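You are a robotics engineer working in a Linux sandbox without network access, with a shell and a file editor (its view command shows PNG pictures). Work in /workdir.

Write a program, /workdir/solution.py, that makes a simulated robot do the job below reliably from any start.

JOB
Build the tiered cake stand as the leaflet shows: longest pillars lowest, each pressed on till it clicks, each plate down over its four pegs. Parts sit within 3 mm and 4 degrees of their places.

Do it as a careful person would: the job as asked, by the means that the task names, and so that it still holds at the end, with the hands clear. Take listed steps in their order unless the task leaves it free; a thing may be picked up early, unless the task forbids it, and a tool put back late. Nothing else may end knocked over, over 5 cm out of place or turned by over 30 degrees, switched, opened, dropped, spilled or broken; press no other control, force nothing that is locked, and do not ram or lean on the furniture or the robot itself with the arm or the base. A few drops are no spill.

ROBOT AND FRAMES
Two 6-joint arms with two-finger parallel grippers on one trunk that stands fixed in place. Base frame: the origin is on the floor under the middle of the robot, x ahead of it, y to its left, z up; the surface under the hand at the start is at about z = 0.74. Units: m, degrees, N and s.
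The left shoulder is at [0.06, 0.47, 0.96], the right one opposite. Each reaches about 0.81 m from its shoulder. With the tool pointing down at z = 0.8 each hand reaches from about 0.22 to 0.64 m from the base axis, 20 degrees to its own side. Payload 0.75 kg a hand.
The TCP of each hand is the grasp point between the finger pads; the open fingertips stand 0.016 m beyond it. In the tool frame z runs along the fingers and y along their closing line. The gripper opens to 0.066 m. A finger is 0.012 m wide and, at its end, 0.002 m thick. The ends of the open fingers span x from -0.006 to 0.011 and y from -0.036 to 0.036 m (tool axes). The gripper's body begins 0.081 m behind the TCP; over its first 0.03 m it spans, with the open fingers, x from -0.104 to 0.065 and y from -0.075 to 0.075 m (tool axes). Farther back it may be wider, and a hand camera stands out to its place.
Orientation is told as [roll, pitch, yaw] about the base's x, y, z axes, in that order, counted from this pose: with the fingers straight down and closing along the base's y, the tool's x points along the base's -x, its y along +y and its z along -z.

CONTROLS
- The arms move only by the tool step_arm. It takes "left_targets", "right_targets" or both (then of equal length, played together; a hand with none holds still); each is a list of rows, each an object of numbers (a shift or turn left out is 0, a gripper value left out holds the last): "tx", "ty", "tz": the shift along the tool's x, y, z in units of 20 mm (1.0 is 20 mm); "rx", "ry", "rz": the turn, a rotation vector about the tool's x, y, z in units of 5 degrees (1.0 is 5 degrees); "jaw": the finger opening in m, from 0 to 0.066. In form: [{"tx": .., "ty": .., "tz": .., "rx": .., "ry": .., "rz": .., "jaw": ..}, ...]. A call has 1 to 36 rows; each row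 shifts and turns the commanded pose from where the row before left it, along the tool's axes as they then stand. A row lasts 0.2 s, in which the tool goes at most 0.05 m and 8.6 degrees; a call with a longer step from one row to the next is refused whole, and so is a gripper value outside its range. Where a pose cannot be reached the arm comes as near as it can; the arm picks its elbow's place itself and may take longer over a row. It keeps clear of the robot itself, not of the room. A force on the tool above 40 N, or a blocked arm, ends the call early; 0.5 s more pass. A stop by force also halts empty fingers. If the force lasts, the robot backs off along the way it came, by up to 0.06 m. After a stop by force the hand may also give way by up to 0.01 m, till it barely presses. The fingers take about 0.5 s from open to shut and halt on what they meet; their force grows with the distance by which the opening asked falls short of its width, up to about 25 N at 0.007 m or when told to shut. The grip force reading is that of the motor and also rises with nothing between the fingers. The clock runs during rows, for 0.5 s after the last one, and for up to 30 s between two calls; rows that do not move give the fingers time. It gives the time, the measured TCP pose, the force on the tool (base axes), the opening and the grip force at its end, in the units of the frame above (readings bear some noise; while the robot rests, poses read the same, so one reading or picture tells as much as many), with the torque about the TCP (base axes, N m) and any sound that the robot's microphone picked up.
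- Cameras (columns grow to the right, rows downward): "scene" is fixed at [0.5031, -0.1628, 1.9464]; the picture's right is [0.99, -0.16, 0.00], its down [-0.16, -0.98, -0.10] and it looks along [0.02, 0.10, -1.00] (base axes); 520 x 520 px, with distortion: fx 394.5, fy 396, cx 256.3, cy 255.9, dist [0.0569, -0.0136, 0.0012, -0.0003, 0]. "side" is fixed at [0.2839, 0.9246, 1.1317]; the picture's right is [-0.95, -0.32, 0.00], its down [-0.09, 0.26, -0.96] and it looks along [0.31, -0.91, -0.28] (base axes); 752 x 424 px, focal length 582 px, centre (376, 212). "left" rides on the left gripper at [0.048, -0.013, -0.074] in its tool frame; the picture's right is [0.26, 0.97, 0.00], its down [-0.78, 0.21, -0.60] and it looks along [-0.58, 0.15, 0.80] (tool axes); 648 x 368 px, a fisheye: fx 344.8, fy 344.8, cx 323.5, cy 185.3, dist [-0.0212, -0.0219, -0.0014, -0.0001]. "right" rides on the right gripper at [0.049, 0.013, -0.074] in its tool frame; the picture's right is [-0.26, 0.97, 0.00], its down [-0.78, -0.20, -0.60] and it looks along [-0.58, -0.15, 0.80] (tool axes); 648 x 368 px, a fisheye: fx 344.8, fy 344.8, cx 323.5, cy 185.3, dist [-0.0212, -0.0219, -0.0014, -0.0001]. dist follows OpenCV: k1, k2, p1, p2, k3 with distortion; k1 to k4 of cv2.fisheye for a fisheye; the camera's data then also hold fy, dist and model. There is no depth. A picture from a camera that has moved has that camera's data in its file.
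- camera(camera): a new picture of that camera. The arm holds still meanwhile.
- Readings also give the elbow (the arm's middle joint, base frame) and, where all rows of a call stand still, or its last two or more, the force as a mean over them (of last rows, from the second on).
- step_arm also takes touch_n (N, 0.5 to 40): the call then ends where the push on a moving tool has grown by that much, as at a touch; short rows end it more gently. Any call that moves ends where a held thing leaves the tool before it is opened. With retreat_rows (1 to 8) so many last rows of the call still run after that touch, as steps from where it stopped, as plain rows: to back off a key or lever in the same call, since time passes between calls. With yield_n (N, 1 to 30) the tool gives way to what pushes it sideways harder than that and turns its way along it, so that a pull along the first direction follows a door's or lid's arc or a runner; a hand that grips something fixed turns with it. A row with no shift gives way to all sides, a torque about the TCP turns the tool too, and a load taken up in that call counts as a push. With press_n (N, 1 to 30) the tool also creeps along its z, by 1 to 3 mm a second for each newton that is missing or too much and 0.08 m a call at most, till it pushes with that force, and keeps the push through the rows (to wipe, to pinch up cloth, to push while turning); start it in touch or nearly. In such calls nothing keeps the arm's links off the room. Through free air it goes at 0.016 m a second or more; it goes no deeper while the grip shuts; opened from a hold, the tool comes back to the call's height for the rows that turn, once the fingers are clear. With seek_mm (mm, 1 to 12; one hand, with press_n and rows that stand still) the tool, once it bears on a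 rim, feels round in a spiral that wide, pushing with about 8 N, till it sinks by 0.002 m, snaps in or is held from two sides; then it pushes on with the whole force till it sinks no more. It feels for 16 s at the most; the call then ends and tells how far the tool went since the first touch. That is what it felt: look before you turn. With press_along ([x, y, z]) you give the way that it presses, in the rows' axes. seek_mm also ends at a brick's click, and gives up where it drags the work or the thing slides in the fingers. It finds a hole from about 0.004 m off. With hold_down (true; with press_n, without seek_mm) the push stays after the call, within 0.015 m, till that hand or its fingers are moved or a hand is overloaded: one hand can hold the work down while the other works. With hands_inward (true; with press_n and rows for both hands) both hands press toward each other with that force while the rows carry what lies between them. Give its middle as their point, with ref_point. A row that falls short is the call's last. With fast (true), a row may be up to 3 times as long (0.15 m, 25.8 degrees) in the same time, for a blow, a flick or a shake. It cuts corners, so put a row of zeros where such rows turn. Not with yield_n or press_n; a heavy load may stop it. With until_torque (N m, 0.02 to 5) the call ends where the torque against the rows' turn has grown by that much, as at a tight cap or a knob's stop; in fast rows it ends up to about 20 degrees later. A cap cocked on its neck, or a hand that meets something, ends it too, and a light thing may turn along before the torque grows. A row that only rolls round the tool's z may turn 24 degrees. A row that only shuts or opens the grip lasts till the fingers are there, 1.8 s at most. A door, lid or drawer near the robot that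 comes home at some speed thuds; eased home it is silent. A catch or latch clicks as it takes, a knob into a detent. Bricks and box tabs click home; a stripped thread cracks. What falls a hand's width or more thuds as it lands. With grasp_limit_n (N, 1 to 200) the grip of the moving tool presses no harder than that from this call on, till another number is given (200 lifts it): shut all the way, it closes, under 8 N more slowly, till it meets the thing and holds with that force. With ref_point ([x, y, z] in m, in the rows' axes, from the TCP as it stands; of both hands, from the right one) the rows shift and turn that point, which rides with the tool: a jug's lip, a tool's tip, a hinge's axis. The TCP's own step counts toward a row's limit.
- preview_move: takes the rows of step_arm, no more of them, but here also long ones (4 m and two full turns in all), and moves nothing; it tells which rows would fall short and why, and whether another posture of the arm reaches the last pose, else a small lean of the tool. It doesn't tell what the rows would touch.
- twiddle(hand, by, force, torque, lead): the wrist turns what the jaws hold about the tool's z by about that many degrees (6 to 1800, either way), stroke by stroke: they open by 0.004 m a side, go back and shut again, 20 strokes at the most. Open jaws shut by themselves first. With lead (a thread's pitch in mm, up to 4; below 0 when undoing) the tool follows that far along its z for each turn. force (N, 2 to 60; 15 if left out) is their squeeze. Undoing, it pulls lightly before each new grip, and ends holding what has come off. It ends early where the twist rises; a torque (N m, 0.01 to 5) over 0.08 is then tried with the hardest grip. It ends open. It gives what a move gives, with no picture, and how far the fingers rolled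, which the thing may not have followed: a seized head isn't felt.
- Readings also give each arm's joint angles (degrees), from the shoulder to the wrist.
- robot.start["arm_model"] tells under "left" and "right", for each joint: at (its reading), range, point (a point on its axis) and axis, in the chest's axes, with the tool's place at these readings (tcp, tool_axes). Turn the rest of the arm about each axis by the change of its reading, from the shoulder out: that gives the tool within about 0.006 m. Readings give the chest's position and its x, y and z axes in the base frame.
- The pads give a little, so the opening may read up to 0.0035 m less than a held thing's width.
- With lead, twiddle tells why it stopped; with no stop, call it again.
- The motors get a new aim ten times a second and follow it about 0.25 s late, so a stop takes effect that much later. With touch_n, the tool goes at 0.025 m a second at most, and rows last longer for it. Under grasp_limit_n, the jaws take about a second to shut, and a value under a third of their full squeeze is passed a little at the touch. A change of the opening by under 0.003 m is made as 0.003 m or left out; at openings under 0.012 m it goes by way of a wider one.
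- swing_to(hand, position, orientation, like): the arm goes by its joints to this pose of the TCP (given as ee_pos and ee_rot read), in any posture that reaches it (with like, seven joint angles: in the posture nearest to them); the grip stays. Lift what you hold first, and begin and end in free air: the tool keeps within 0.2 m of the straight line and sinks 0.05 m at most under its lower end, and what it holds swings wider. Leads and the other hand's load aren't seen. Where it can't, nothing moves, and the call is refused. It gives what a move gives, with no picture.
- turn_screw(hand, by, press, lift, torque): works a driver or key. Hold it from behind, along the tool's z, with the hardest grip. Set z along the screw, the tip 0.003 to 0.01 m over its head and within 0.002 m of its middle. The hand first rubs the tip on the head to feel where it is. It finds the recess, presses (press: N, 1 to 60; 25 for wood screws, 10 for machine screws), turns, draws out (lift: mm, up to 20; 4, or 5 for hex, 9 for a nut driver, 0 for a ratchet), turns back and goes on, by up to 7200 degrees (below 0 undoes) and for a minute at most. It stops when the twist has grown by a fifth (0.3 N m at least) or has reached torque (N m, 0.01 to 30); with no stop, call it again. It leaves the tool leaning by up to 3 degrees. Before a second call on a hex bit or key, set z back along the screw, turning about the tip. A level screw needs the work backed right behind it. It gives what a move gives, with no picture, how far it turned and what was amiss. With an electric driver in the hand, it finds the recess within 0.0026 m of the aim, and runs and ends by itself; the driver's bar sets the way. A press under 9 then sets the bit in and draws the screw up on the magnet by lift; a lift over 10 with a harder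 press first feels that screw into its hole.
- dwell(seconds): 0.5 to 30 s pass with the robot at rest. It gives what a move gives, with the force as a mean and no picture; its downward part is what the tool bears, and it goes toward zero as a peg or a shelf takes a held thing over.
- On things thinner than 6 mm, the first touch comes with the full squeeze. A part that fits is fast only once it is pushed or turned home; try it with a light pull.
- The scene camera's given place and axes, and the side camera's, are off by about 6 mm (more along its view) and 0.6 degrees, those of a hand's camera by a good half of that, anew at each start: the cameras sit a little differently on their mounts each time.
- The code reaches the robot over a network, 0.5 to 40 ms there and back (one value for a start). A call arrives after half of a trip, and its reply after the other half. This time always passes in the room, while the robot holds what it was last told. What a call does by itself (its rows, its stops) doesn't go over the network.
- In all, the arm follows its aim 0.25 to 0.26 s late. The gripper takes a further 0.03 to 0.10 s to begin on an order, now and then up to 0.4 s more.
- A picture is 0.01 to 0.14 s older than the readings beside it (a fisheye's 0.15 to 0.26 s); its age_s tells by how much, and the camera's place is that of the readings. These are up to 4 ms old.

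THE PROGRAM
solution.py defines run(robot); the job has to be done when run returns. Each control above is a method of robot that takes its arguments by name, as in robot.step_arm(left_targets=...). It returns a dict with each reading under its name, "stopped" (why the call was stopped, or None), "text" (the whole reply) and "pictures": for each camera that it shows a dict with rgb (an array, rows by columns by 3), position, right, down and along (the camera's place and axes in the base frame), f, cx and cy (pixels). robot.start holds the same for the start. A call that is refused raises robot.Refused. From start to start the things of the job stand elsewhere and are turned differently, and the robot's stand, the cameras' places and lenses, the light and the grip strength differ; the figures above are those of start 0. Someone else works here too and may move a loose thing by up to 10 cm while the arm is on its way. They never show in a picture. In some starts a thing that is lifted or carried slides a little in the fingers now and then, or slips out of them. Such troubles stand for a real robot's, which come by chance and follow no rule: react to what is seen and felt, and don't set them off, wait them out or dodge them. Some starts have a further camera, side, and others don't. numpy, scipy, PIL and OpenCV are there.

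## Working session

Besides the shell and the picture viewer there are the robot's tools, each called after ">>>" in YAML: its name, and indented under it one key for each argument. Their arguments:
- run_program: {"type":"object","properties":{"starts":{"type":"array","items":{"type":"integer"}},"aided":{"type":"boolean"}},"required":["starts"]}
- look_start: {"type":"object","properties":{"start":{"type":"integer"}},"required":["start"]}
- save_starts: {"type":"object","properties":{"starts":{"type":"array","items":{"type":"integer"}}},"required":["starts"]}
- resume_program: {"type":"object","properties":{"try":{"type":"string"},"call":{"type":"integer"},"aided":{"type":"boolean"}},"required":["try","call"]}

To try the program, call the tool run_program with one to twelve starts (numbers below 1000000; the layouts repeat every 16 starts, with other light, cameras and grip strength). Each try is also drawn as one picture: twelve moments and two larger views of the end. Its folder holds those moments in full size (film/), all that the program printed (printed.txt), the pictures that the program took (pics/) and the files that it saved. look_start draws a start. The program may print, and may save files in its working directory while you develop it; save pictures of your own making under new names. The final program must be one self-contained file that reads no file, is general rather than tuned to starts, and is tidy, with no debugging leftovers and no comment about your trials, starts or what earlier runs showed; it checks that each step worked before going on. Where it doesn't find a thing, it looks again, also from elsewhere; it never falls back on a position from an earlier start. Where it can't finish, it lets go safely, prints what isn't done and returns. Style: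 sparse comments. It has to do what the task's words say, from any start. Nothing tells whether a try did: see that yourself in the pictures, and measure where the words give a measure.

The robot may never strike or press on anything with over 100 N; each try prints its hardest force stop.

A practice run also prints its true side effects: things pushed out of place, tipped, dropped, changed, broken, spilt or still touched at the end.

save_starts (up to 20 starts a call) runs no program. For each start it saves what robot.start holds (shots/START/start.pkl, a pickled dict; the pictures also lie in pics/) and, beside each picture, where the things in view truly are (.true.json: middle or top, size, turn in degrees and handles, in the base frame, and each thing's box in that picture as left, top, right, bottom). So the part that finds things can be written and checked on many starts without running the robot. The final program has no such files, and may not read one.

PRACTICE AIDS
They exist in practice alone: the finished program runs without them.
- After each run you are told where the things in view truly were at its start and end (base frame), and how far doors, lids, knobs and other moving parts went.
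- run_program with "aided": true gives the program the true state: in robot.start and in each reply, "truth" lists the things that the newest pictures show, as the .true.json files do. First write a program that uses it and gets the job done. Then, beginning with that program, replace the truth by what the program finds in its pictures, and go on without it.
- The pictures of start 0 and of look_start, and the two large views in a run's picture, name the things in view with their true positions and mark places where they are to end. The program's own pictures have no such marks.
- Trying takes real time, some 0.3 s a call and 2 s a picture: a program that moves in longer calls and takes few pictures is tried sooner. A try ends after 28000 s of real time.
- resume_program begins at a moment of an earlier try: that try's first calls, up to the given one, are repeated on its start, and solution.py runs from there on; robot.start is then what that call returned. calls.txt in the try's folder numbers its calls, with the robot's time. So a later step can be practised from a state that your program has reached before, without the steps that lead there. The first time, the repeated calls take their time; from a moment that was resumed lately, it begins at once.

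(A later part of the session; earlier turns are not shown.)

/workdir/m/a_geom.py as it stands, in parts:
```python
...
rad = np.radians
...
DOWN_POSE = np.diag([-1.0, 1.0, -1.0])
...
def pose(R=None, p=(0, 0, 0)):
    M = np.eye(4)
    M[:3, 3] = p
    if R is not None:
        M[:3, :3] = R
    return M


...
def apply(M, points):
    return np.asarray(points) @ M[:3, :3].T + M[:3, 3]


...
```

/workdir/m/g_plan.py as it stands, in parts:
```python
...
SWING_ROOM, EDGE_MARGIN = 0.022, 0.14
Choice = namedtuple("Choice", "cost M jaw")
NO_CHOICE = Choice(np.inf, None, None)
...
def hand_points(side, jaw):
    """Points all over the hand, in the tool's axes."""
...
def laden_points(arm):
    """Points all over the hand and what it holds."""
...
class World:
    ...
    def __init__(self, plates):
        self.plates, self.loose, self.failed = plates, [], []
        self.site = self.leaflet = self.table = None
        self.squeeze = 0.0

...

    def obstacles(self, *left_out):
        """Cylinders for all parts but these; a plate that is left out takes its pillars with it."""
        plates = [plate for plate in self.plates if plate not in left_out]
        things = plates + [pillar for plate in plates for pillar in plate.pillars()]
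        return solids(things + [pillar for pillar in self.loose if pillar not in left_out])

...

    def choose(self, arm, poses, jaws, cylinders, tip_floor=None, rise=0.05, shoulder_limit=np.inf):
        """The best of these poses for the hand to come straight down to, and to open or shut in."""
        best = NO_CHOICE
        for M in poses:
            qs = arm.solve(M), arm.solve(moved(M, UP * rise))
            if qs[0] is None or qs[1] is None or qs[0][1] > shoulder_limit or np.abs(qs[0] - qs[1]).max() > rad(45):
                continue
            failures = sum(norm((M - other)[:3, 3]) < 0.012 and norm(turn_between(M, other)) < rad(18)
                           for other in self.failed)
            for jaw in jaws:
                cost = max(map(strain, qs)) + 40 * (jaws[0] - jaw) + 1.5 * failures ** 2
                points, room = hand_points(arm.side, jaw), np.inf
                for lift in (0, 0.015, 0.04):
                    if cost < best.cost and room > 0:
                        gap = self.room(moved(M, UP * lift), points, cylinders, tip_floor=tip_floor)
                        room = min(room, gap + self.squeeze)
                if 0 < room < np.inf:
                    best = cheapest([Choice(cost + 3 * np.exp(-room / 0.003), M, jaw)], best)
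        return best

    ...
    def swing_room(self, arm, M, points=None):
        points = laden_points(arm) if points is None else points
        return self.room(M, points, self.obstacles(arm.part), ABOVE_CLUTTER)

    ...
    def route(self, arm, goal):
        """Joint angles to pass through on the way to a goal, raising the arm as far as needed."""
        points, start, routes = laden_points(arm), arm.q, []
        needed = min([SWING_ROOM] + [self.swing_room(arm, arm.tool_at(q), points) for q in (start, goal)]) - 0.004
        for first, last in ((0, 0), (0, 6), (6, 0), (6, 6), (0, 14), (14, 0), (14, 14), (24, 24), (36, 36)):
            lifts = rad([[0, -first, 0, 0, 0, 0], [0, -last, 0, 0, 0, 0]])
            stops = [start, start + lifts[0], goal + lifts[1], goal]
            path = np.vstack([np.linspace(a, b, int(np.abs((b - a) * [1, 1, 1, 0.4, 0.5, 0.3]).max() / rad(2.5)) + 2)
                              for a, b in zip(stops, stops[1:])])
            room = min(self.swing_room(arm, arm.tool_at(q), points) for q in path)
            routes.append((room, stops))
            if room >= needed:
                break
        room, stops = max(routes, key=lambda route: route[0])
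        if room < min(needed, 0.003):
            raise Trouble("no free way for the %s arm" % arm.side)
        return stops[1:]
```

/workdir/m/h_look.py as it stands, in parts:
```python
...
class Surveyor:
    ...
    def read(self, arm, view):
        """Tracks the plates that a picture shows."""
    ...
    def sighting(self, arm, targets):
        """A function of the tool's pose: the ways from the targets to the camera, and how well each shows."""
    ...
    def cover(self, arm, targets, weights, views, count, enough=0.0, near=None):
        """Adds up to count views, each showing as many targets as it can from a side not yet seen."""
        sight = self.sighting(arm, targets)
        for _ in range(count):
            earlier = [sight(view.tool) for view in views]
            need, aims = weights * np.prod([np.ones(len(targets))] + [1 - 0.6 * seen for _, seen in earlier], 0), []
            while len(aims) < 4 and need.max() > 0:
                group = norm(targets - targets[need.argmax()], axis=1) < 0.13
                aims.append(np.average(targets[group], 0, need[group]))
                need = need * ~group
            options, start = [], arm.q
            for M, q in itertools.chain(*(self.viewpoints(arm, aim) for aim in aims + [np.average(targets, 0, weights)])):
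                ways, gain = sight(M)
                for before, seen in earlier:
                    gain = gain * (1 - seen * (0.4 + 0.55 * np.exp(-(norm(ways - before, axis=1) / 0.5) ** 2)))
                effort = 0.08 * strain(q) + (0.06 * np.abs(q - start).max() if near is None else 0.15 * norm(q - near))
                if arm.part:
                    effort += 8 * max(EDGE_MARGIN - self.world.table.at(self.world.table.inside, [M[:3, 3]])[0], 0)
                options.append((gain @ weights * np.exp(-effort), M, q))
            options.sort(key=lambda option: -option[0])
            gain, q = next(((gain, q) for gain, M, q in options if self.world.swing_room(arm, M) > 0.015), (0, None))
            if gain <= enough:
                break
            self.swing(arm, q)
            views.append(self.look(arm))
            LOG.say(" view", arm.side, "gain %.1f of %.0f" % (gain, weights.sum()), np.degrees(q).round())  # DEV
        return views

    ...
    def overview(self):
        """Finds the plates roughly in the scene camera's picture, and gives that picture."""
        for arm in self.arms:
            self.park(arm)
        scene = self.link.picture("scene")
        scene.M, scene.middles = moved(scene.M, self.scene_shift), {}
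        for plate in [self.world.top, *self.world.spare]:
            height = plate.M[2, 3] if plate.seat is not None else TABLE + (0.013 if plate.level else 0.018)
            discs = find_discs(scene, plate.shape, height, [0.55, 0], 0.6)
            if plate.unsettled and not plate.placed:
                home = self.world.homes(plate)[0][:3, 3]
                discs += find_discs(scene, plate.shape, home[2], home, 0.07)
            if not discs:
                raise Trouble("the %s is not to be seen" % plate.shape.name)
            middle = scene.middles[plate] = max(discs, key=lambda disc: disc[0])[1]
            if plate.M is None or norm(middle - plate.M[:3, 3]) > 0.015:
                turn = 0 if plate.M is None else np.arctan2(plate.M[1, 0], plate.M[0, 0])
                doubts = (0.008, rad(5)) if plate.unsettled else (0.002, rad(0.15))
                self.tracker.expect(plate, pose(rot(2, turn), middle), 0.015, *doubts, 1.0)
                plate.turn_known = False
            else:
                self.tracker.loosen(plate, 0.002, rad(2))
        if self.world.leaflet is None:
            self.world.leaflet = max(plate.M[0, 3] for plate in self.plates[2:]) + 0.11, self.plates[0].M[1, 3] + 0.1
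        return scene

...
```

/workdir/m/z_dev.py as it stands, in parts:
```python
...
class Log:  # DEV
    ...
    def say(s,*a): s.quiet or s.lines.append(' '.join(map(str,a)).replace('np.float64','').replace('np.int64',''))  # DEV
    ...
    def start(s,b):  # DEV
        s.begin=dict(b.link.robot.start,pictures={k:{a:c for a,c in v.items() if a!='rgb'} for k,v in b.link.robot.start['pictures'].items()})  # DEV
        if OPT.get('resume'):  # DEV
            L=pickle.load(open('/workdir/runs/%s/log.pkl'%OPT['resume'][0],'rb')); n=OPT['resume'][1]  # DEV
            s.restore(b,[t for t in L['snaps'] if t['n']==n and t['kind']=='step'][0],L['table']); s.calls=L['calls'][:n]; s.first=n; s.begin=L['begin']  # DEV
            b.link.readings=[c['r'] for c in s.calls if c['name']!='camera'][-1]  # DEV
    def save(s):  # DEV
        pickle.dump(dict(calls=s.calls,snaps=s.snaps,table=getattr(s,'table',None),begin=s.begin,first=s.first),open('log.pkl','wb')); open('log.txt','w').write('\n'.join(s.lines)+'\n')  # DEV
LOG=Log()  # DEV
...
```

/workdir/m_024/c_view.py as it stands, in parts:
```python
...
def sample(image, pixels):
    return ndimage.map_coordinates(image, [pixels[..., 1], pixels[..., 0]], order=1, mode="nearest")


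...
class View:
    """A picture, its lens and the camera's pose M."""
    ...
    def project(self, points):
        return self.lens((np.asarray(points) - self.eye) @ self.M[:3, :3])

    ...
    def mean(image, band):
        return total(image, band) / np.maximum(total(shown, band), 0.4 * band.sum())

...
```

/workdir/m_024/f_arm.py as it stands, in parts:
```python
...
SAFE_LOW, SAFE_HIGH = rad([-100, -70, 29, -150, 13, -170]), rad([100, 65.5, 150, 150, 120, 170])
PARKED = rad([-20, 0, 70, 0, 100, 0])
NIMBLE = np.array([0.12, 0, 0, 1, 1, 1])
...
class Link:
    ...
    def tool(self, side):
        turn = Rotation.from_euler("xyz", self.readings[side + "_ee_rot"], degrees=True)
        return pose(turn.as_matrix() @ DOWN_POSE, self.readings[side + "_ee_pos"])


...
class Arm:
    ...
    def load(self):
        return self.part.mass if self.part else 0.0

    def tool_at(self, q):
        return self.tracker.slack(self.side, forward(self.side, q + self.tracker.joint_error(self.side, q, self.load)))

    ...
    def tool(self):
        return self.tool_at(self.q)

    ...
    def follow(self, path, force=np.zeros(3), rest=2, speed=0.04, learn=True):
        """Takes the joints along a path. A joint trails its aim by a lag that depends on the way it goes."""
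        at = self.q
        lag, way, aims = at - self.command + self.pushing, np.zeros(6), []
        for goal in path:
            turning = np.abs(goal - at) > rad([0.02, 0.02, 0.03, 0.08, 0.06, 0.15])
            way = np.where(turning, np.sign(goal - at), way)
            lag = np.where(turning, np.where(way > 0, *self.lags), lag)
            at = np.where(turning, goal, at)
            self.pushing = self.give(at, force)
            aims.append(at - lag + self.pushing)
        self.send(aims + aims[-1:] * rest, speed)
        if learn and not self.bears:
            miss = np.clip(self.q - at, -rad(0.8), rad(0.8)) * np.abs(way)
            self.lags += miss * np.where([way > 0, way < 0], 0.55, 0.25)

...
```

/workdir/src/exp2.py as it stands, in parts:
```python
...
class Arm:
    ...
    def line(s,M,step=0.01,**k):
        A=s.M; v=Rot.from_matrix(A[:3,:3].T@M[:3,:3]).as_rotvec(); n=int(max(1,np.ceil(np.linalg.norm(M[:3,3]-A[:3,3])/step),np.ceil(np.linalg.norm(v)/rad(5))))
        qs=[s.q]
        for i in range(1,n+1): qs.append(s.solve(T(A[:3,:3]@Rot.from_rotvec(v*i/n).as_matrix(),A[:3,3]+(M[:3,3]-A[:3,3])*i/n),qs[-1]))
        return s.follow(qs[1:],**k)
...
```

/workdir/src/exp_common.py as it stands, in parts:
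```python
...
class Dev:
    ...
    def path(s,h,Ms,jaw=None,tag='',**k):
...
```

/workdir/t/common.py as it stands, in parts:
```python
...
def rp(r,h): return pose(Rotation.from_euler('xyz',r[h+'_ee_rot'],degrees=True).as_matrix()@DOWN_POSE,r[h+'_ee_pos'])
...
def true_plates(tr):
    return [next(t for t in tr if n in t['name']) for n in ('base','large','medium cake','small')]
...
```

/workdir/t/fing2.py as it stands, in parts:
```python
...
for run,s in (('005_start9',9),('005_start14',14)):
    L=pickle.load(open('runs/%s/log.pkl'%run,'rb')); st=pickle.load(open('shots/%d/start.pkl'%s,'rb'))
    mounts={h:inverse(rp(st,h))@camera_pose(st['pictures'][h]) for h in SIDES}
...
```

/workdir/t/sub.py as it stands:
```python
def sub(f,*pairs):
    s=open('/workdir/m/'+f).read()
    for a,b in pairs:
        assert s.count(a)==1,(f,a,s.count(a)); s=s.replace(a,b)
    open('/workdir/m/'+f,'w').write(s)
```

View /workdir/runs/029_start40/film.png

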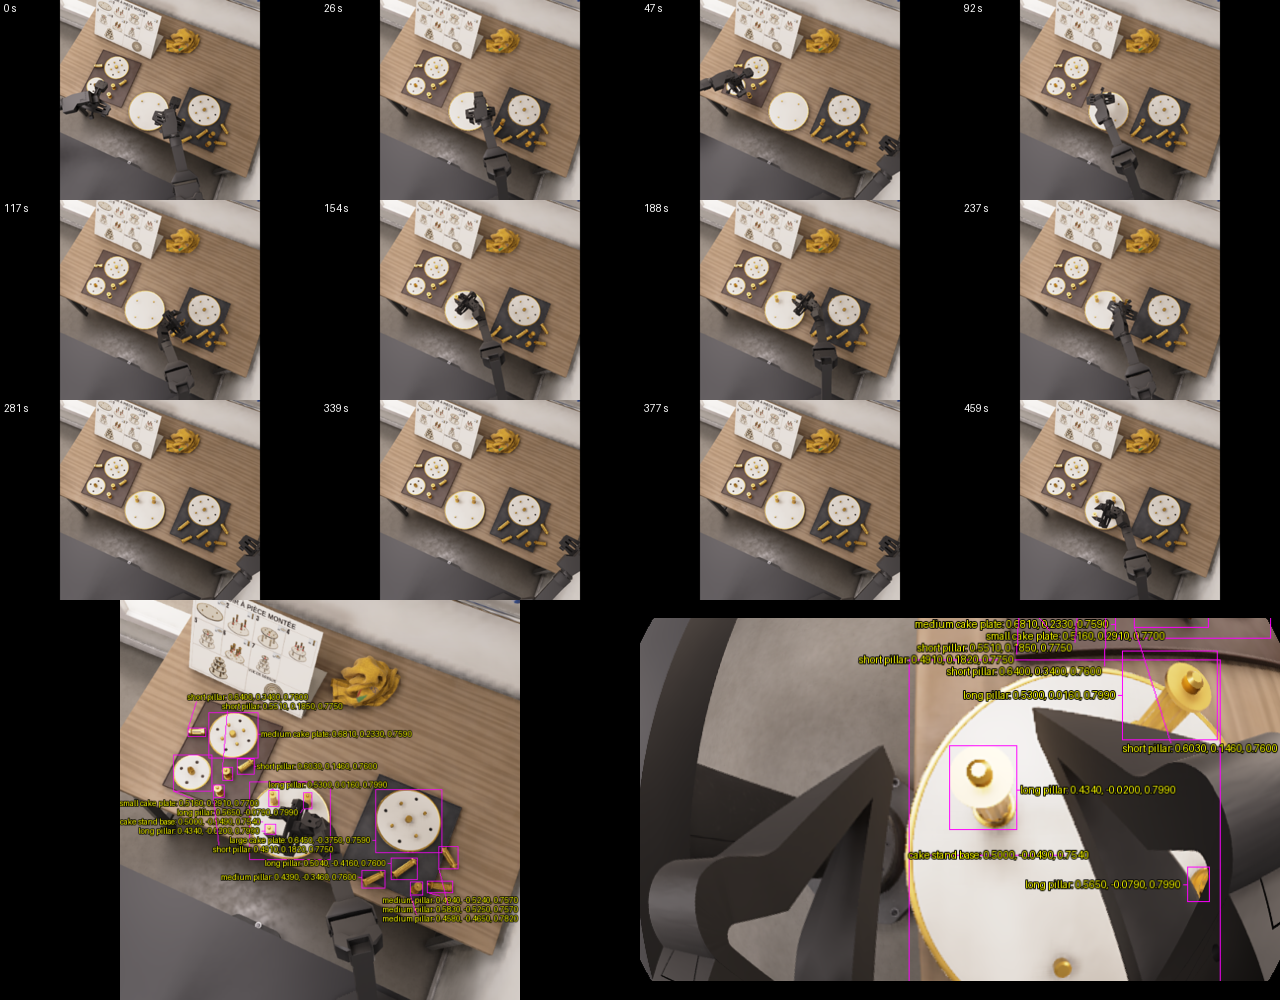

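```bash
cd /workdir && cat t/dbg.py | head -40; python3 - <<'E'
exec(open('t/dbg.py').read())
import pickle
L=pickle.load(open('runs/029_start40/log.pkl','rb'))
for n in (145,158,175):
    r=L['calls'][n-1]['r']
    M=pose(Rotation.from_euler('xyz',r['right_ee_rot'],degrees=True).as_matrix()@DOWN_POSE,r['right_ee_pos'])
    P=apply(M,hand_points('right',0.07)); i=P[:,1].argmin(); print(n,P[i].round(3),hand_points('right',0.07)[i].round(3))
    j=P[:,0].argmax(); print('   xmax',P[j].round(3))
from PIL import Image
a=Image.open('runs/029_start40/pics/'+sorted(f for f in os.listdir('runs/029_start40/pics') if 'scene.png' in f)[-1]).convert('RGB').resize((780,780))
W=Image.new('RGB',(780+752,780)); W.paste(a,(0,0))
if os.path.exists('runs/024_start40/pics/000_side.png'): W.paste(Image.open('runs/024_start40/pics/000_side.png'),(780,0))
W.save('v/a.png')
E
```

```text
exec(open('/workdir/t/common.py').read())
class FakeRobot:
    class Refused(Exception): pass
def pic(run,L,n):
    """picture returned by call n (1-based)"""
    c=L['calls'][n-1]; k=list(c['r']['pictures'])[0]
    files=sorted(glob.glob('/workdir/runs/%s/pics/*.png'%run),key=lambda f:int(f.split('/')[-1].split('_')[0]))
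    f=files[-1-sum(x['name']=='camera' for x in L['calls'][n:])]; assert f.endswith(k+'.png'),f
    return dict(c['r']['pictures'][k],rgb=cv2.imread(f)[...,::-1].copy())
def openrun(run):
    run=glob.glob('/workdir/runs/%s*'%run)[0].split('/')[-1]; return run,pickle.load(open('/workdir/runs/%s/log.pkl'%run,'rb'))
def state(run,L,n,kind=None):
    """builder as of the last snapshot at or before n calls"""
    r=FakeRobot(); r.start=dict(L['begin'],pictures={k:dict(v,rgb=np.zeros((368,648,3),np.uint8)) for k,v in L['begin']['pictures'].items()})
    b=Builder(r); st=[t for t in L['snaps'] if t['n']<=n and kind in(None,t['kind'])][-1]; LOG.restore(b,st,L['table'])
    b.link.readings=([L['begin']]+[c['r'] for c in L['calls'][:n] if c['name']!='camera'])[-1]
    return b
def relook(run,L,n):
    b=state(run,L,n-1); p=pic(run,L,n); side=list(L['calls'][n-1]['r']['pictures'])[0]
    b.link.robot.camera=lambda camera:dict(pictures={camera:p}); arm=[a for a in b.arms if a.side==side][0]
    return b,arm,b.look(arm)
def draw(v,b,extra=()):
    im=v.rgb[...,::-1].copy(); e=cv2.morphologyEx(v.free,cv2.MORPH_GRADIENT,np.ones((2,2)))>0; im[e]=(255,120,0)
    for p in [*b.world.loose,*extra,*(q for pl in b.plates for q in pl.pillars())]:
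        im[cv2.morphologyEx(v.silhouette(p.cylinders()),cv2.MORPH_GRADIENT,np.ones((2,2)))>0]=(0,0,255)
    for p in b.plates:
        P=apply(p.M,np.vstack([ring(p.shape.white,60),p.holes,p.pegs+UP*0.01]))
        for a in v.project(P[unit(P-v.eye)@v.M[:3,2]>0.4]): cv2.circle(im,tuple(np.clip(a,-99,999).round().astype(int).tolist()),1,(0,200,0),-1)
    return im
def truth(L,n,name=''):
    return [(t['name'],t['centre'],t.get('tilt'),t.get('yaw')) for t in L['calls'][n-1]['r'].get('truth',[]) if name in t['name']]
145 [ 0.39  -0.794  1.04 ] [-0.04  0.04 -0.24]
   xmax [ 0.552 -0.657  0.898]
158 [ 0.39  -0.795  1.038] [-0.04  0.04 -0.24]
   xmax [ 0.553 -0.657  0.897]
175 [ 0.443 -0.764  0.967] [-0.116  0.03  -0.125]
   xmax [ 0.559 -0.622  0.944]
```

View /workdir/v/a.png

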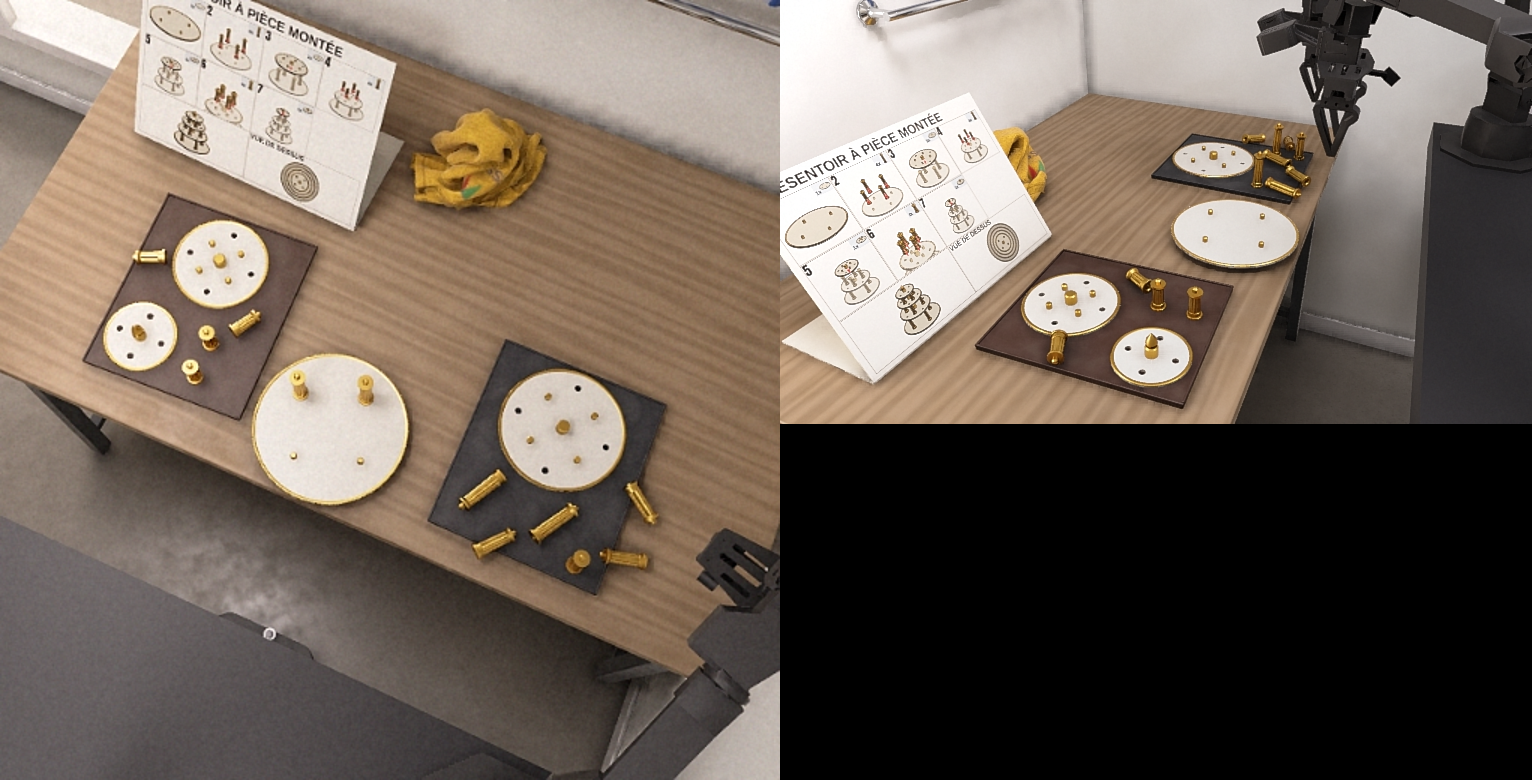

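```bash
cd /workdir && ls shots | tr '\n' ' '; cat t/common.py; python3 - <<'E'
exec(open('t/dbg.py').read())
import json
tiles=[]
for s in range(16):
    d=pickle.load(open('shots/%d/start.pkl'%s,'rb')); v=View(d['pictures']['scene'])
    X,Y=np.meshgrid(np.arange(1.25,0.1,-0.005),np.arange(1.0,-1.0,-0.005),indexing='ij')
    px=v.project(np.stack([X,Y,0*X+0.74],-1)).astype(np.float32)
    im=cv2.remap(v.rgb[...,::-1].copy(),px[...,0],px[...,1],cv2.INTER_LINEAR)
    for y in (-0.6,-0.7,-0.8,-0.9,0.6,0.7,0.8,0.9):
        c=int((1-y)/0.005); cv2.line(im,(c,0),(c,230),(0,0,255) if abs(y)==0.8 else (0,255,0),1)
    cv2.putText(im,str(s),(170,20),0,0.6,(0,255,255),2)
    tiles.append(im)
cv2.imwrite('v/a.png',np.vstack([np.hstack(tiles[i:i+4]) for i in range(0,16,4)]))
E
```

```text
0 1 10 11 12 13 14 15 2 3 4 5 6 7 8 9 import pickle,glob,sys,time,os
for f in sorted(glob.glob('/workdir/m/*.py')): exec(compile(open(f).read(),f,'exec'))
np.set_printoptions(precision=3,suppress=True,linewidth=220)
def rp(r,h): return pose(Rotation.from_euler('xyz',r[h+'_ee_rot'],degrees=True).as_matrix()@DOWN_POSE,r[h+'_ee_pos'])
def load(s):
    L=pickle.load(open(glob.glob('/workdir/runs/01[12]_start%d/log.pkl'%s)[0],'rb')); st=L[0]['r']
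    mounts={h:inverse(rp(st,h))@camera_pose(st['pictures'][h]) for h in SIDES}
    views=[]; truth={}
    for l in L:
        for t in l['r'].get('truth',[]): truth[(t['name'],tuple(np.round(t['centre'],2)))]=t
        if l['name']!='camera': continue
        h=list(l['r']['pictures'])[0]; v=View(l['r']['pictures'][h]); v.tag=l['tag']
        if h=='scene': scene=v; tr=l['r']['truth']; continue
        q0=rad(l['last'][h+'_joint angles'])[[0,1,3,4,5,6]]
        v.side=h; v.q=min(postures(h,v.M@inverse(mounts[h])),key=lambda q:np.abs(q-q0).sum()); v.jaw=l['last'][h+'_opening']; v.load=0.
        views.append(v)
    return mounts,scene,views,tr
def true_plates(tr):
    return [next(t for t in tr if n in t['name']) for n in ('base','large','medium cake','small')]
def sheet(ims,cols,name='v/a.png'):
    ims=list(ims)
    while len(ims)%cols: ims.append(ims[0]*0)
    cv2.imwrite('/workdir/'+name,np.vstack([np.hstack(ims[i:i+cols]) for i in range(0,len(ims),cols)]))
def calibrate(s,log=False):
    mounts,scene,views,tr=load(s); K=Tracker(mounts); TP=true_plates(tr)
    for p,t in zip(K.plates,TP):
        z=TABLE+(0.018 if p.level==0 else 0.014)
        f=find_discs(scene,p.shape,z,[0.55,0],0.6)
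        if log: print(p.shape.name,[(round(float(a),2),(b[:2]-t['centre'][:2]).round(3)) for a,b in f])
        K.expect(p,pose(p=f[0][1]),0.015,0.002,rad(0.15),1.0)
    for v in views:
        K.begin(v); v.res=[]
        for p in sorted(K.plates,key=lambda p:norm(v.project(p.M[:3,3])-[324,130])):
            v.note=None; ok=K.track(v,p,solids([o for o in K.plates if o is not p]))
            if ok is not None: v.res.append((ok,v.note))
        v.slack=K.x[K._arm(v.side)][K.SLACK].copy()
        if log: print(v.tag,[(int(a),)+tuple(map(float,b or ())) for a,b in v.res],(v.slack[:3]*1e3).round(1))
    return K,scene,views,tr
def cached(s):
    mounts,scene,views,tr=load(s); c=pickle.load(open('/workdir/t/cache/%d.pkl'%s,'rb'))
    K=Tracker(mounts); K.x,K.P=c['x'],c['P']
    for p in K.plates: K._place(p); p.turn_known=True
    for v,o in zip(views,c['views']):
        v.M,v.tool,v.ws=o['M'],o['tool'],o['ws']; v.free=np.unpackbits(o['free']).reshape(v.free.shape)
    return K,scene,views,tr
def zone(K,h):
    c=K.plates[1].M[:3,3] if h=='right' else (K.plates[2].M[:3,3]+K.plates[3].M[:3,3])/2
    return (c[:2]+[-0.32,-0.3],c[:2]+[0.08,0.2]) if h=='right' else (c[:2]+[-0.27,-0.27],c[:2]+[0.15,0.22])
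def crop(v,p,others=np.zeros((0,8)),Z=3,half=50,held=False):
    c=v.project(p.middle); im=cv2.warpAffine(v.rgb[...,::-1].copy(),np.array([[Z,0,Z*(half-c[0])],[0,Z,Z*(half-c[1])]]),(2*half*Z,2*half*Z),flags=cv2.INTER_CUBIC)
    to=lambda px:tuple(((px-c+half)*Z).round().astype(int).tolist())
    _,px,n=outline_points(v,p.cylinders())
    for a in px: cv2.circle(im,to(a),1,(255,0,0),-1)
    m,_=edge_marks(v,p,others,3,held)
    if len(m.targets):
        e,_=v.misses(m,p.M); px=v.project(apply(p.M,m.points))-e[:,None]*m.normals
        for a in px: cv2.circle(im,to(a),1,(0,0,255),-1)
    return im
```

View /workdir/v/a.png

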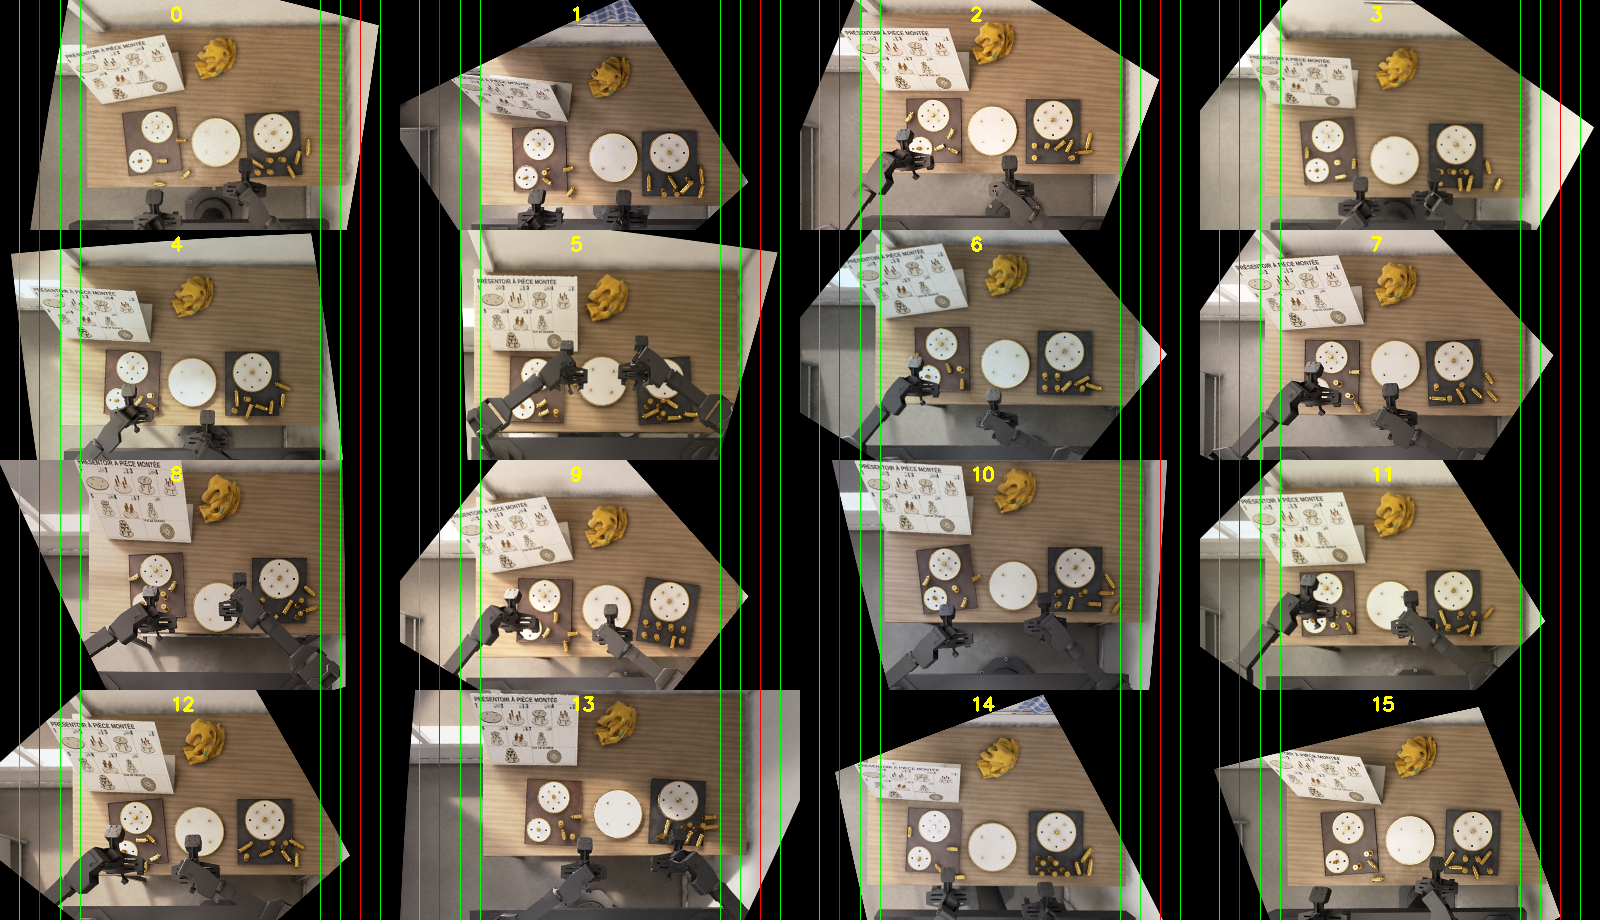

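```bash
cd /workdir && python3 - <<'E'
exec(open('t/dbg.py').read())
import json
rows=[]
for s in range(16):
    d=pickle.load(open('shots/%d/start.pkl'%s,'rb')); v=View(d['pictures']['scene'])
    tr=json.load(open(glob.glob('shots/%d/pics/*scene.true.json'%s)[0]))
    tr=tr if isinstance(tr,list) else tr.get('things',tr)
    P=np.array([t['centre'] for t in true_plates(tr)])
    Y=np.arange(-0.9,0.9,0.002); X=np.arange(P[0,0]-0.05,P[0,0]+0.15,0.005)
    G=np.stack(np.broadcast_arrays(X[:,None],Y,0.74),-1); px=v.project(G); ok=(px>2).all(-1)&(px<517).all(-1)
    r,g,b=(np.log(sample(im,px)+6) for im in (v.red,v.green,v.blue))
    hue=np.where(ok,r-b,np.nan); prof=np.nanmedian(hue,0)
    f=ndimage.gaussian_filter1d(np.nan_to_num(prof,nan=0),2,order=1); valid=ndimage.binary_erosion(np.isfinite(prof),iterations=8)
    lo=Y[np.argmax(f*valid*(Y<P[0,1]-0.58)*(Y>P[0,1]-0.75))]; hi=Y[np.argmax(-f*valid*(Y>P[0,1]+0.55)*(Y<P[0,1]+0.75))]
    rows.append([lo,hi,*P[:,1]]); print(s,np.round([lo,hi,hi-lo],3),P[:,1],'end-base %.3f end-large %.3f'%(hi-1.3-P[0,1],hi-1.3-P[1,1]), 'end-mean %.3f'%(hi-1.3-P[:,1].mean()))
E
python3 - <<'E'
exec(open('/workdir/t/dbg.py').read())
for d in sorted(glob.glob('/workdir/runs/02[0-4]*')):
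    L=pickle.load(open(d+'/log.pkl','rb')); base=L['snaps'][1]['plates'][0]['M'] if len(L['snaps'])>1 else None
    best=(9,0); parks=[]
    for n,c in enumerate(L['calls'],1):
        r=c['r']
        if c['name']=='camera': continue
        y=apply(rp(r,'right'),hand_points('right',0.07))[:,1].min()
        if y<best[0]: best=(y,n,r['right_contact_force'])
        q=np.array(r['right_joint angles'])[[0,1,3,4,5,6]]
        if np.abs(q-np.degrees(PARKED)).max()<7: parks.append((q[0],r['right_contact_force'][1]))
    s=int(d.split('start')[1])
    print(d[14:],'layout',s%16,'min y %.3f at %d'%best[:2],best[2],'park yaw',np.round(np.percentile(np.array(parks)[:,0],[0,50,100]),1),'fy',np.round(np.percentile(np.array(parks)[:,1],[0,50,100]),1))
E
```

```text
0 [-0.724  0.568  1.292] [-0.077 -0.361  0.215  0.299] end-base -0.655 end-large -0.371 end-mean -0.751
1 [-0.666  0.596  1.262] [-0.048 -0.325  0.324  0.386] end-base -0.656 end-large -0.379 end-mean -0.788
2 [-0.612  0.692  1.304] [ 0.023 -0.275  0.314  0.377] end-base -0.631 end-large -0.333 end-mean -0.718
3 [-0.62   0.672  1.292] [ 0.03  -0.275  0.363  0.413] end-base -0.658 end-large -0.353 end-mean -0.761
4 [-0.604  0.694  1.298] [ 0.024 -0.275  0.318  0.39 ] end-base -0.630 end-large -0.331 end-mean -0.720
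5 [-0.682  0.626  1.308] [-0.005 -0.308  0.312  0.382] end-base -0.669 end-large -0.366 end-mean -0.769
6 [-0.674  0.626  1.3  ] [-0.028 -0.32   0.289  0.351] end-base -0.646 end-large -0.354 end-mean -0.747
7 [-0.626  0.678  1.304] [ 0.021 -0.266  0.335  0.403] end-base -0.643 end-large -0.356 end-mean -0.745
8 [-0.67   0.558  1.228] [-0.073 -0.375  0.233  0.291] end-base -0.669 end-large -0.367 end-mean -0.761
9 [-0.68  0.62  1.3 ] [-0.032 -0.341  0.275  0.346] end-base -0.648 end-large -0.339 end-mean -0.742
10 [-0.72   0.582  1.302] [-0.067 -0.375  0.269  0.316] end-base -0.651 end-large -0.343 end-mean -0.754
11 [-0.614  0.676  1.29 ] [ 0.043 -0.272  0.359  0.42 ] end-base -0.667 end-large -0.352 end-mean -0.761
12 [-0.672  0.644  1.316] [-0.005 -0.325  0.305  0.356] end-base -0.651 end-large -0.331 end-mean -0.739
13 [-0.728  0.58   1.308] [-0.084 -0.382  0.227  0.301] end-base -0.636 end-large -0.338 end-mean -0.735
14 [-0.622  0.664  1.286] [ 0.049 -0.27   0.338  0.41 ] end-base -0.685 end-large -0.366 end-mean -0.768
15 [-0.652  0.568  1.22 ] [-0.049 -0.359  0.259  0.314] end-base -0.683 end-large -0.373 end-mean -0.773
020_start32 layout 0 min y -0.777 at 167 [-7.9, 5.5, 1.9] park yaw [-21.1 -19.8 -19.7] fy [-2.4 -0.1  1.4]
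020_start33 layout 1 min y -0.740 at 202 [6.4, -2.7, -4.0] park yaw [-21.2 -20.3 -20.2] fy [-3.8 -0.1  1.8]
020_start34 layout 2 min y -0.659 at 33 [4.4, 4.8, -1.9] park yaw [-18.4 -18.  -17.9] fy [2.7 4.2 8. ]
021_start42 layout 10 min y -0.727 at 18 [-5.5, 2.8, 0.4] park yaw [-21.  -20.4 -19.3] fy [-2.4  0.   1.3]
021_start49 layout 1 min y -0.677 at 132 [0.8, -1.8, 2.1] park yaw [-20.9 -20.  -19.8] fy [-2.5 -0.2  1.2]
022_start36 layout 4 min y -0.661 at 25 [4.3, 4.4, -2.8] park yaw [-18.6 -18.4 -18.2] fy [2.6 5.5 6.7]
022_start45 layout 13 min y -0.675 at 1 [2.2, -0.5, -4.0] park yaw [-21.  -19.7 -19.7] fy [-1.6 -0.5  0.4]
022_start50 layout 2 min y -0.659 at 19 [9.8, 4.5, 1.8] park yaw [-18.4 -18.3 -18. ] fy [1.9 3.9 6.9]
023_start37 layout 5 min y -0.690 at 109 [-3.6, 1.9, 2.0] park yaw [-21.1 -19.8 -19.7] fy [-3.1 -0.1  2.4]
023_start38 layout 6 min y -0.689 at 107 [-3.7, 1.4, 2.9] park yaw [-21.5 -19.8 -19.7] fy [-2.7 -0.1  1.1]
023_start39 layout 7 min y -0.658 at 403 [1.1, 4.2, -1.7] park yaw [-18.1 -18.  -17.9] fy [2.8 4.8 8.1]
023_start45 layout 13 min y -0.677 at 328 [8.5, -3.0, -1.2] park yaw [-21.  -20.  -19.6] fy [-1.9 -0.1  1.3]
024_start40 layout 8 min y -0.751 at 16 [-12.3, 5.2, -2.0] park yaw [-20.8 -20.3 -19.8] fy [-2.7 -0.2  1.4]
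024_start43 layout 11 min y -0.658 at 29 [5.9, 6.2, -2.9] park yaw [-18.1 -18.  -17.7] fy [3.5 5.1 7.9]
024_start44 layout 12 min y -0.691 at 144 [-1.4, 0.7, 2.2] park yaw [-21.8 -20.4 -20.1] fy [-3.  -0.2  1.4]
024_start46 layout 14 min y -0.657 at 193 [4.1, 7.7, -2.6] park yaw [-17.9 -17.7 -17.4] fy [5.2 7.4 9.3]
024_start47 layout 15 min y -0.675 at 1 [0.6, 0.1, -3.9] park yaw [-20.9 -19.7 -19.5] fy [-1.8 -0.1  1.2]<stdin>:12: RuntimeWarning: All-NaN slice encountered
```

```bash
cd /workdir && python3 - <<'E'
exec(open('t/sub.py').read())
sub('f_arm.py',("PARKED = rad([-20, 0, 70, 0, 100, 0])","PARKED = rad([-10, -20, 90, 0, 100, 0])"),
("""        if learn and not self.bears:
""","""        if learn and np.abs(self.q - at)[:3].max() > rad(1.3): LOG.say("  OFF", len(LOG.calls), self.side, np.degrees(self.q - at).round(1), self.tool[:3, 3].round(3))  # DEV
        if learn and not self.bears:
"""))
sub('g_plan.py',("        self.site = self.leaflet = self.table = None\n","        self.site = self.leaflet = self.wall = self.table = None\n"),
("""    def choose(self, arm,""","""    def off_wall(self, M, points):
        return apply(M, points)[:, 1].min() - self.wall

    def choose(self, arm,"""),
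("""            failures = sum(""","""            if self.off_wall(M, hand_points(arm.side, jaws[0])) + self.squeeze < 0:
                continue
            failures = sum("""),
("""        for first, last in ((0, 0), (0, 6), (6, 0), (6, 6), (0, 14), (14, 0), (14, 14), (24, 24), (36, 36)):
            lifts = rad([[0, -first, 0, 0, 0, 0], [0, -last, 0, 0, 0, 0]])
            stops = [start, start + lifts[0], goal + lifts[1], goal]
""","""        for lifts, inward in itertools.product(DETOURS, (0, 15)):
            first, last = (rad([inward, -lift, 0, 0, 0, 0]) for lift in lifts)
            stops = [start, start + first, goal + last, goal]
"""),
("""            room = min(self.swing_room(arm, arm.tool_at(q), points) for q in path)
""","""            room = min(min(self.swing_room(arm, M, points), self.off_wall(M, points) + 0.026)
                       for M in map(arm.tool_at, path))
"""),
("Choice = namedtuple(\"Choice\"","DETOURS = (0, 0), (0, 6), (6, 0), (6, 6), (0, 14), (14, 0), (14, 14), (24, 24), (36, 36)\nChoice = namedtuple(\"Choice\""),
("raising the arm as far as needed.","raising the arm and turning it inward as needed."))
sub('h_look.py',("""            gain, q = next(((gain, q) for gain, M, q in options if self.world.swing_room(arm, M) > 0.015), (0, None))
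""","""            gain, q = next(((gain, q) for gain, M, q in options if self.world.swing_room(arm, M, points) > 0.015
                            and self.world.off_wall(M, points) > 0.01), (0, None))
"""),
("        sight = self.sighting(arm, targets)\n        for _ in range(count):","        sight, points = self.sighting(arm, targets), laden_points(arm)\n        for _ in range(count):"),
("""            self.world.leaflet = max(plate.M[0, 3] for plate in self.plates[2:]) + 0.11, self.plates[0].M[1, 3] + 0.1
""","""            self.world.find_bounds()
"""))
sub('g_plan.py',("""    def obstacles(self, *left_out):""","""    def find_bounds(self):
        \"\"\"The leaflet stands behind the left tray, and a wall past the right one and the robot's own side.\"\"\"
        places = np.array([plate.M[:2, 3] for plate in self.plates])
        self.leaflet = places[2:, 0].max() + 0.11, places[0, 1] + 0.1
        self.wall = min(places[:, 1].min() - 0.335, -0.642)

    def obstacles(self, *left_out):"""))
E
cat t/dry.py
```

```text
exec(open('/workdir/t/common.py').read())
class FakeArm(Arm):
    def __init__(s,K,side): s.tracker=K; s.side=side; s.part=None
class Dry(Builder):
    def __init__(s,n):
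        K,scene,views,tr=cached(n); P=pickle.load(open('/workdir/t/cache/p%d.pkl'%n,'rb')); s.tracker=K; s.plates=K.plates; W=s.world=World(K.plates)
        W.loose=[Pillar(*a) for h in P for a in P[h]]; s.arms=[FakeArm(K,h) for h in SIDES]; s.stale=[]; s.drags=0; s.out=[]
        mids={p:find_discs(scene,p.shape,TABLE+(0.013 if p.level else 0.018),[0.55,0],0.6)[0][1] for p in K.plates}
        scene.M=moved(scene.M,np.mean([p.M[:3,3]-m for p,m in mids.items()],0)); W.table=Table(scene,K.plates)
        W.leaflet=max(p.M[0,3] for p in K.plates[2:])+0.11,K.plates[0].M[1,3]+0.1; W.site=W.best_site()
    def tag(s,P):
        h=inverse(P.part.M)@P.pick.M
        return '%s%d%s%s/%.1f%s'%(P.arm.side[0],P.part.tier,'S' if P.part.standing else 'L','E' if abs(h[2,1])>.7 else '%.0f'%np.degrees(np.arccos(-h[2,2])),P.cost,('sq' if s.world.squeeze else '')+('~' if not P.part.standing and abs(h[2,1])<.7 and abs(P.pick.M[2,1])>0.1 else ''))
    def stage(s,P): s.out.append('(%s)'%s.tag(P)); P.part.moves+=1; P.part.M=P.rest
    def take(s,P): s.out.append(s.tag(P)); s.world.loose.remove(P.part)
    def set_pillar(s,arm): s.world.top.filled.add(s.world.next_peg(arm))
    def drag_base(s):
        b=s.plates[0]; sh=(s.world.site-b.M[:3,3])*[1,1,0]; sh/=np.ceil(norm(sh)/0.055); s.drags+=1
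        P=cheapest([s.world.drag_plan(a,sh) for a in s.arms],NO_PLAN); s.out.append('drag%.0f/%.1f'%(1e3*norm(sh),P.cost))
        if P.part: b.M=moved(b.M,sh)
    def accept(s,p): return False
    def mount_plate(s,p):
        W=s.world
        for W.squeeze in (0,0.002,0.004):
            P=cheapest([W.plate_plan(a,p) for a in s.arms],NO_PLAN)
            if P.part: break
        s.out.append('%sP%.0f/%.1f%s |'%(P.arm.side[0],np.degrees(np.arccos(-P.pick.M[2,2])),P.cost,'sq' if W.squeeze else '') if P.part else '[XP] |'); p.M=W.homes(p)[0]; p.placed=True
if __name__=='__main__':
  for n in map(int,sys.argv[1:]):
    d=Dry(n); t0=time.time(); worst=0
    try:
        for _ in range(40):
            if d.world.spare: t1=time.time(); d.step(); worst=max(worst,time.time()-t1)
    except Trouble as t: d.out.append('TROUBLE %s'%t)
    print(n%16,'%.0fs(%.0f)'%(time.time()-t0,worst),' '.join(d.out),flush=True)
```

```bash
cd /workdir && sed -i 's/W.leaflet=max(p.M\[0,3\] for p in K.plates\[2:\])+0.11,K.plates\[0\].M\[1,3\]+0.1;/W.find_bounds();/' t/dry.py && nproc && (for i in 16 20 24 28; do python3 t/dry.py $i $((i+1)) $((i+2)) $((i+3)) > /tmp/dry$i.txt 2>&1 & done; wait; cat /tmp/dry16.txt /tmp/dry20.txt /tmp/dry24.txt /tmp/dry28.txt)
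```

```text
2
0 43s(11) (l2LE/3.8) (l2L90/1.8) drag46/0.8 r0S50/0.3 r0S50/0.1 (r0L90/2.5) r0L50/0.2 (r0L105/2.8) r0L55/0.6 rP20/0.4 | r1S50/0.1 r1S50/0.1 r1L50/1.3 r1L50/0.8 lP40/1.9 | l2L50/0.4 l2L50/1.1 l2L50/1.0 l2L60/0.7 lP45/1.0 |
1 47s(9) r0S50/0.2 r0L50/0.2 r0L50/0.3 (r0L60/2.7) r0L50/0.1 rP20/0.4 | r1S50/0.1 r1S50/0.1 (r1L60/1.5) r1L50/0.1 (r1L60/1.7) r1L50/0.2 lP35/1.0 | l2L50/0.3 l2S45/1.5 l2L70/1.2 l2L60/1.6 lP35/0.9 |
2 14s(6) (r2L75/4.2) drag40/1.4 drag40/1.1 r0S50/0.6 r0L50/2.0 (r0L105/2.6) r0L50/0.4 TROUBLE no long pillar is to be found
3 31s(8) r0S50/0.5 r0S50/0.2 r0S50/0.1 r0L50/0.3 rP25/0.6 | r1S50/0.2 r1L60/1.1 (r1L75/1.5) r1L50/0.2 (r1L120/1.7) r1L50/0.1 lP20/0.4 | l2L50/0.3 l2L60/1.2 l2S45/0.7 (l2L75/1.6) l2L50/0.2 lP20/0.4 |
4 41s(10) r0S50/0.9 r0L50/0.2 r0L55/0.7 r0L60/2.5 rP25/0.6 | r1S50/0.2 r1L55/0.8 r1L50/0.9 (r1L120/1.5) r1L50/0.1 lP25/0.6 | l2L50/0.4 l2L50/0.4 l2S45/0.9 (l2L60/1.6) l2L50/0.3 lP25/0.6 |
5 37s(7) (l2LE/2.7) r0S50/0.2 r0S50/0.1 r0L50/0.2 (r0L75/2.6) r0L50/0.3 rP20/0.4 | r1S50/0.1 r1L50/0.3 r1L50/0.4 r1L50/0.6 lP30/0.7 | l2L50/0.6 l2S45/1.0 l2L55/1.8 l2L55/1.3 lP30/0.7 |
6 52s(14) drag45/1.5 r0S50/0.7 r0S50/0.3 (r0L105/2.7) r0L50/0.3 (r0L105/2.7) r0L50/0.2 rP25/0.6 | r1S50/0.1 r1S50/0.1 r1S50/0.1 r1L50/0.2 lP40/1.7 | l2S45/1.4 l2L70/2.0 (l2L90/2.4) l2L55/0.9 (l2L90/2.1) l2L50/0.3 lP45/1.0 |
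7 14s(3) drag30/1.0 drag30/0.9 r0S50/0.7 r0S50/0.2 r0L50/0.4 (r0L120/2.6) r0L50/0.2 rP25/0.6 | r1S50/0.2 r1L50/0.4 r1L50/0.4 r1L50/0.5 lP40/1.4 | l2S45/0.7 l2L50/0.9 l2L60/0.9 l2S45/0.7 lP35/0.8 |
8 30s(9) drag20/1.6 r0S50/0.2 r0S50/0.1 r0L50/0.2 r0L50/0.5 rP20/0.4 | r1S50/0.2 r1L50/0.2 r1L60/0.5 r1L65/0.8 lP40/1.6 | l2L50/0.4 l2S45/1.7 l2S45/1.0 (l2L105/3.1) l2L50/0.3 lP45/1.1 |
9 7s(3) (l2L90/0.7) r0S50/0.3 r0S50/0.1 r0S50/0.1 TROUBLE no long pillar is to be found
10 43s(9) (l2L135/5.1~) drag47/1.6 r0S50/0.7 r0S50/0.2 (r0L105/2.5) r0L50/0.4 (r0L105/2.1) r0L50/0.2 rP25/0.7 | r1S50/0.2 r1L50/0.2 r1L50/0.7 r1L65/0.9 lP50/2.3 | l2L60/1.2 l2S45/2.2 (l2L90/3.3) l2L50/1.3 (l2L105/2.9) l2L50/0.3 lP50/1.4 |
11 38s(6) drag42/0.8 r0S50/0.6 r0S50/0.1 r0L55/2.7 (r0L105/2.2) r0L50/0.2 rP25/0.6 | r1S50/0.2 r1S50/0.1 r1L50/0.1 r1L50/0.2 lP25/0.7 | l2L50/0.3 l2S45/1.4 l2S45/0.8 l2S45/0.8 lP30/0.7 |
12 24s(3) drag21/0.6 r0S50/0.6 r0S50/0.1 r0L50/0.2 r0L55/2.6~ rP25/0.6 | r1S50/0.2 r1L50/0.2 r1L50/0.7 (r1L60/1.6) r1L50/0.2 lP40/1.5 | l2L55/1.0 l2L65/1.6 l2L50/1.0 l2L65/1.4 lP40/0.9 |
13 32s(7) (l2LE/5.5) drag37/1.7 drag37/1.5 r0S50/0.7 r0S50/0.1 r0L50/0.3 (r0L75/2.3) r0L50/0.3 rP30/0.7 | r1S50/0.2 r1L60/0.8 r1L55/1.3 (r1L120/1.6) r1L50/0.2 lP50/2.7 | l2L60/1.5 l2S50/3.5 l2S50/3.2 (l2L90/2.2) l2L50/0.3 lP50/1.9 |
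14 34s(6) drag21/0.6 r0S50/0.6 r0S50/0.2 r0L50/0.7 (r0L75/2.7) r0L50/0.2 rP25/0.6 | r1S50/0.2 r1S50/0.1 r1S50/0.1 (r1L60/1.5) r1L50/0.1 lP20/0.4 | l2L50/0.4 l2L50/0.3 l2L50/0.3 l2L70/1.2 lP20/0.4 |
15 37s(8) r0S50/0.3 r0S50/0.1 r0L50/0.2 (r0L60/2.8) r0L50/0.1 rP20/0.4 | r1S50/0.1 r1S50/0.1 r1L50/0.2 (r1L60/1.6) r1L50/0.1 lP40/1.6 | l2L50/0.4 l2L55/1.5 l2S45/1.5 l2S45/0.8 lP45/1.0 |
```

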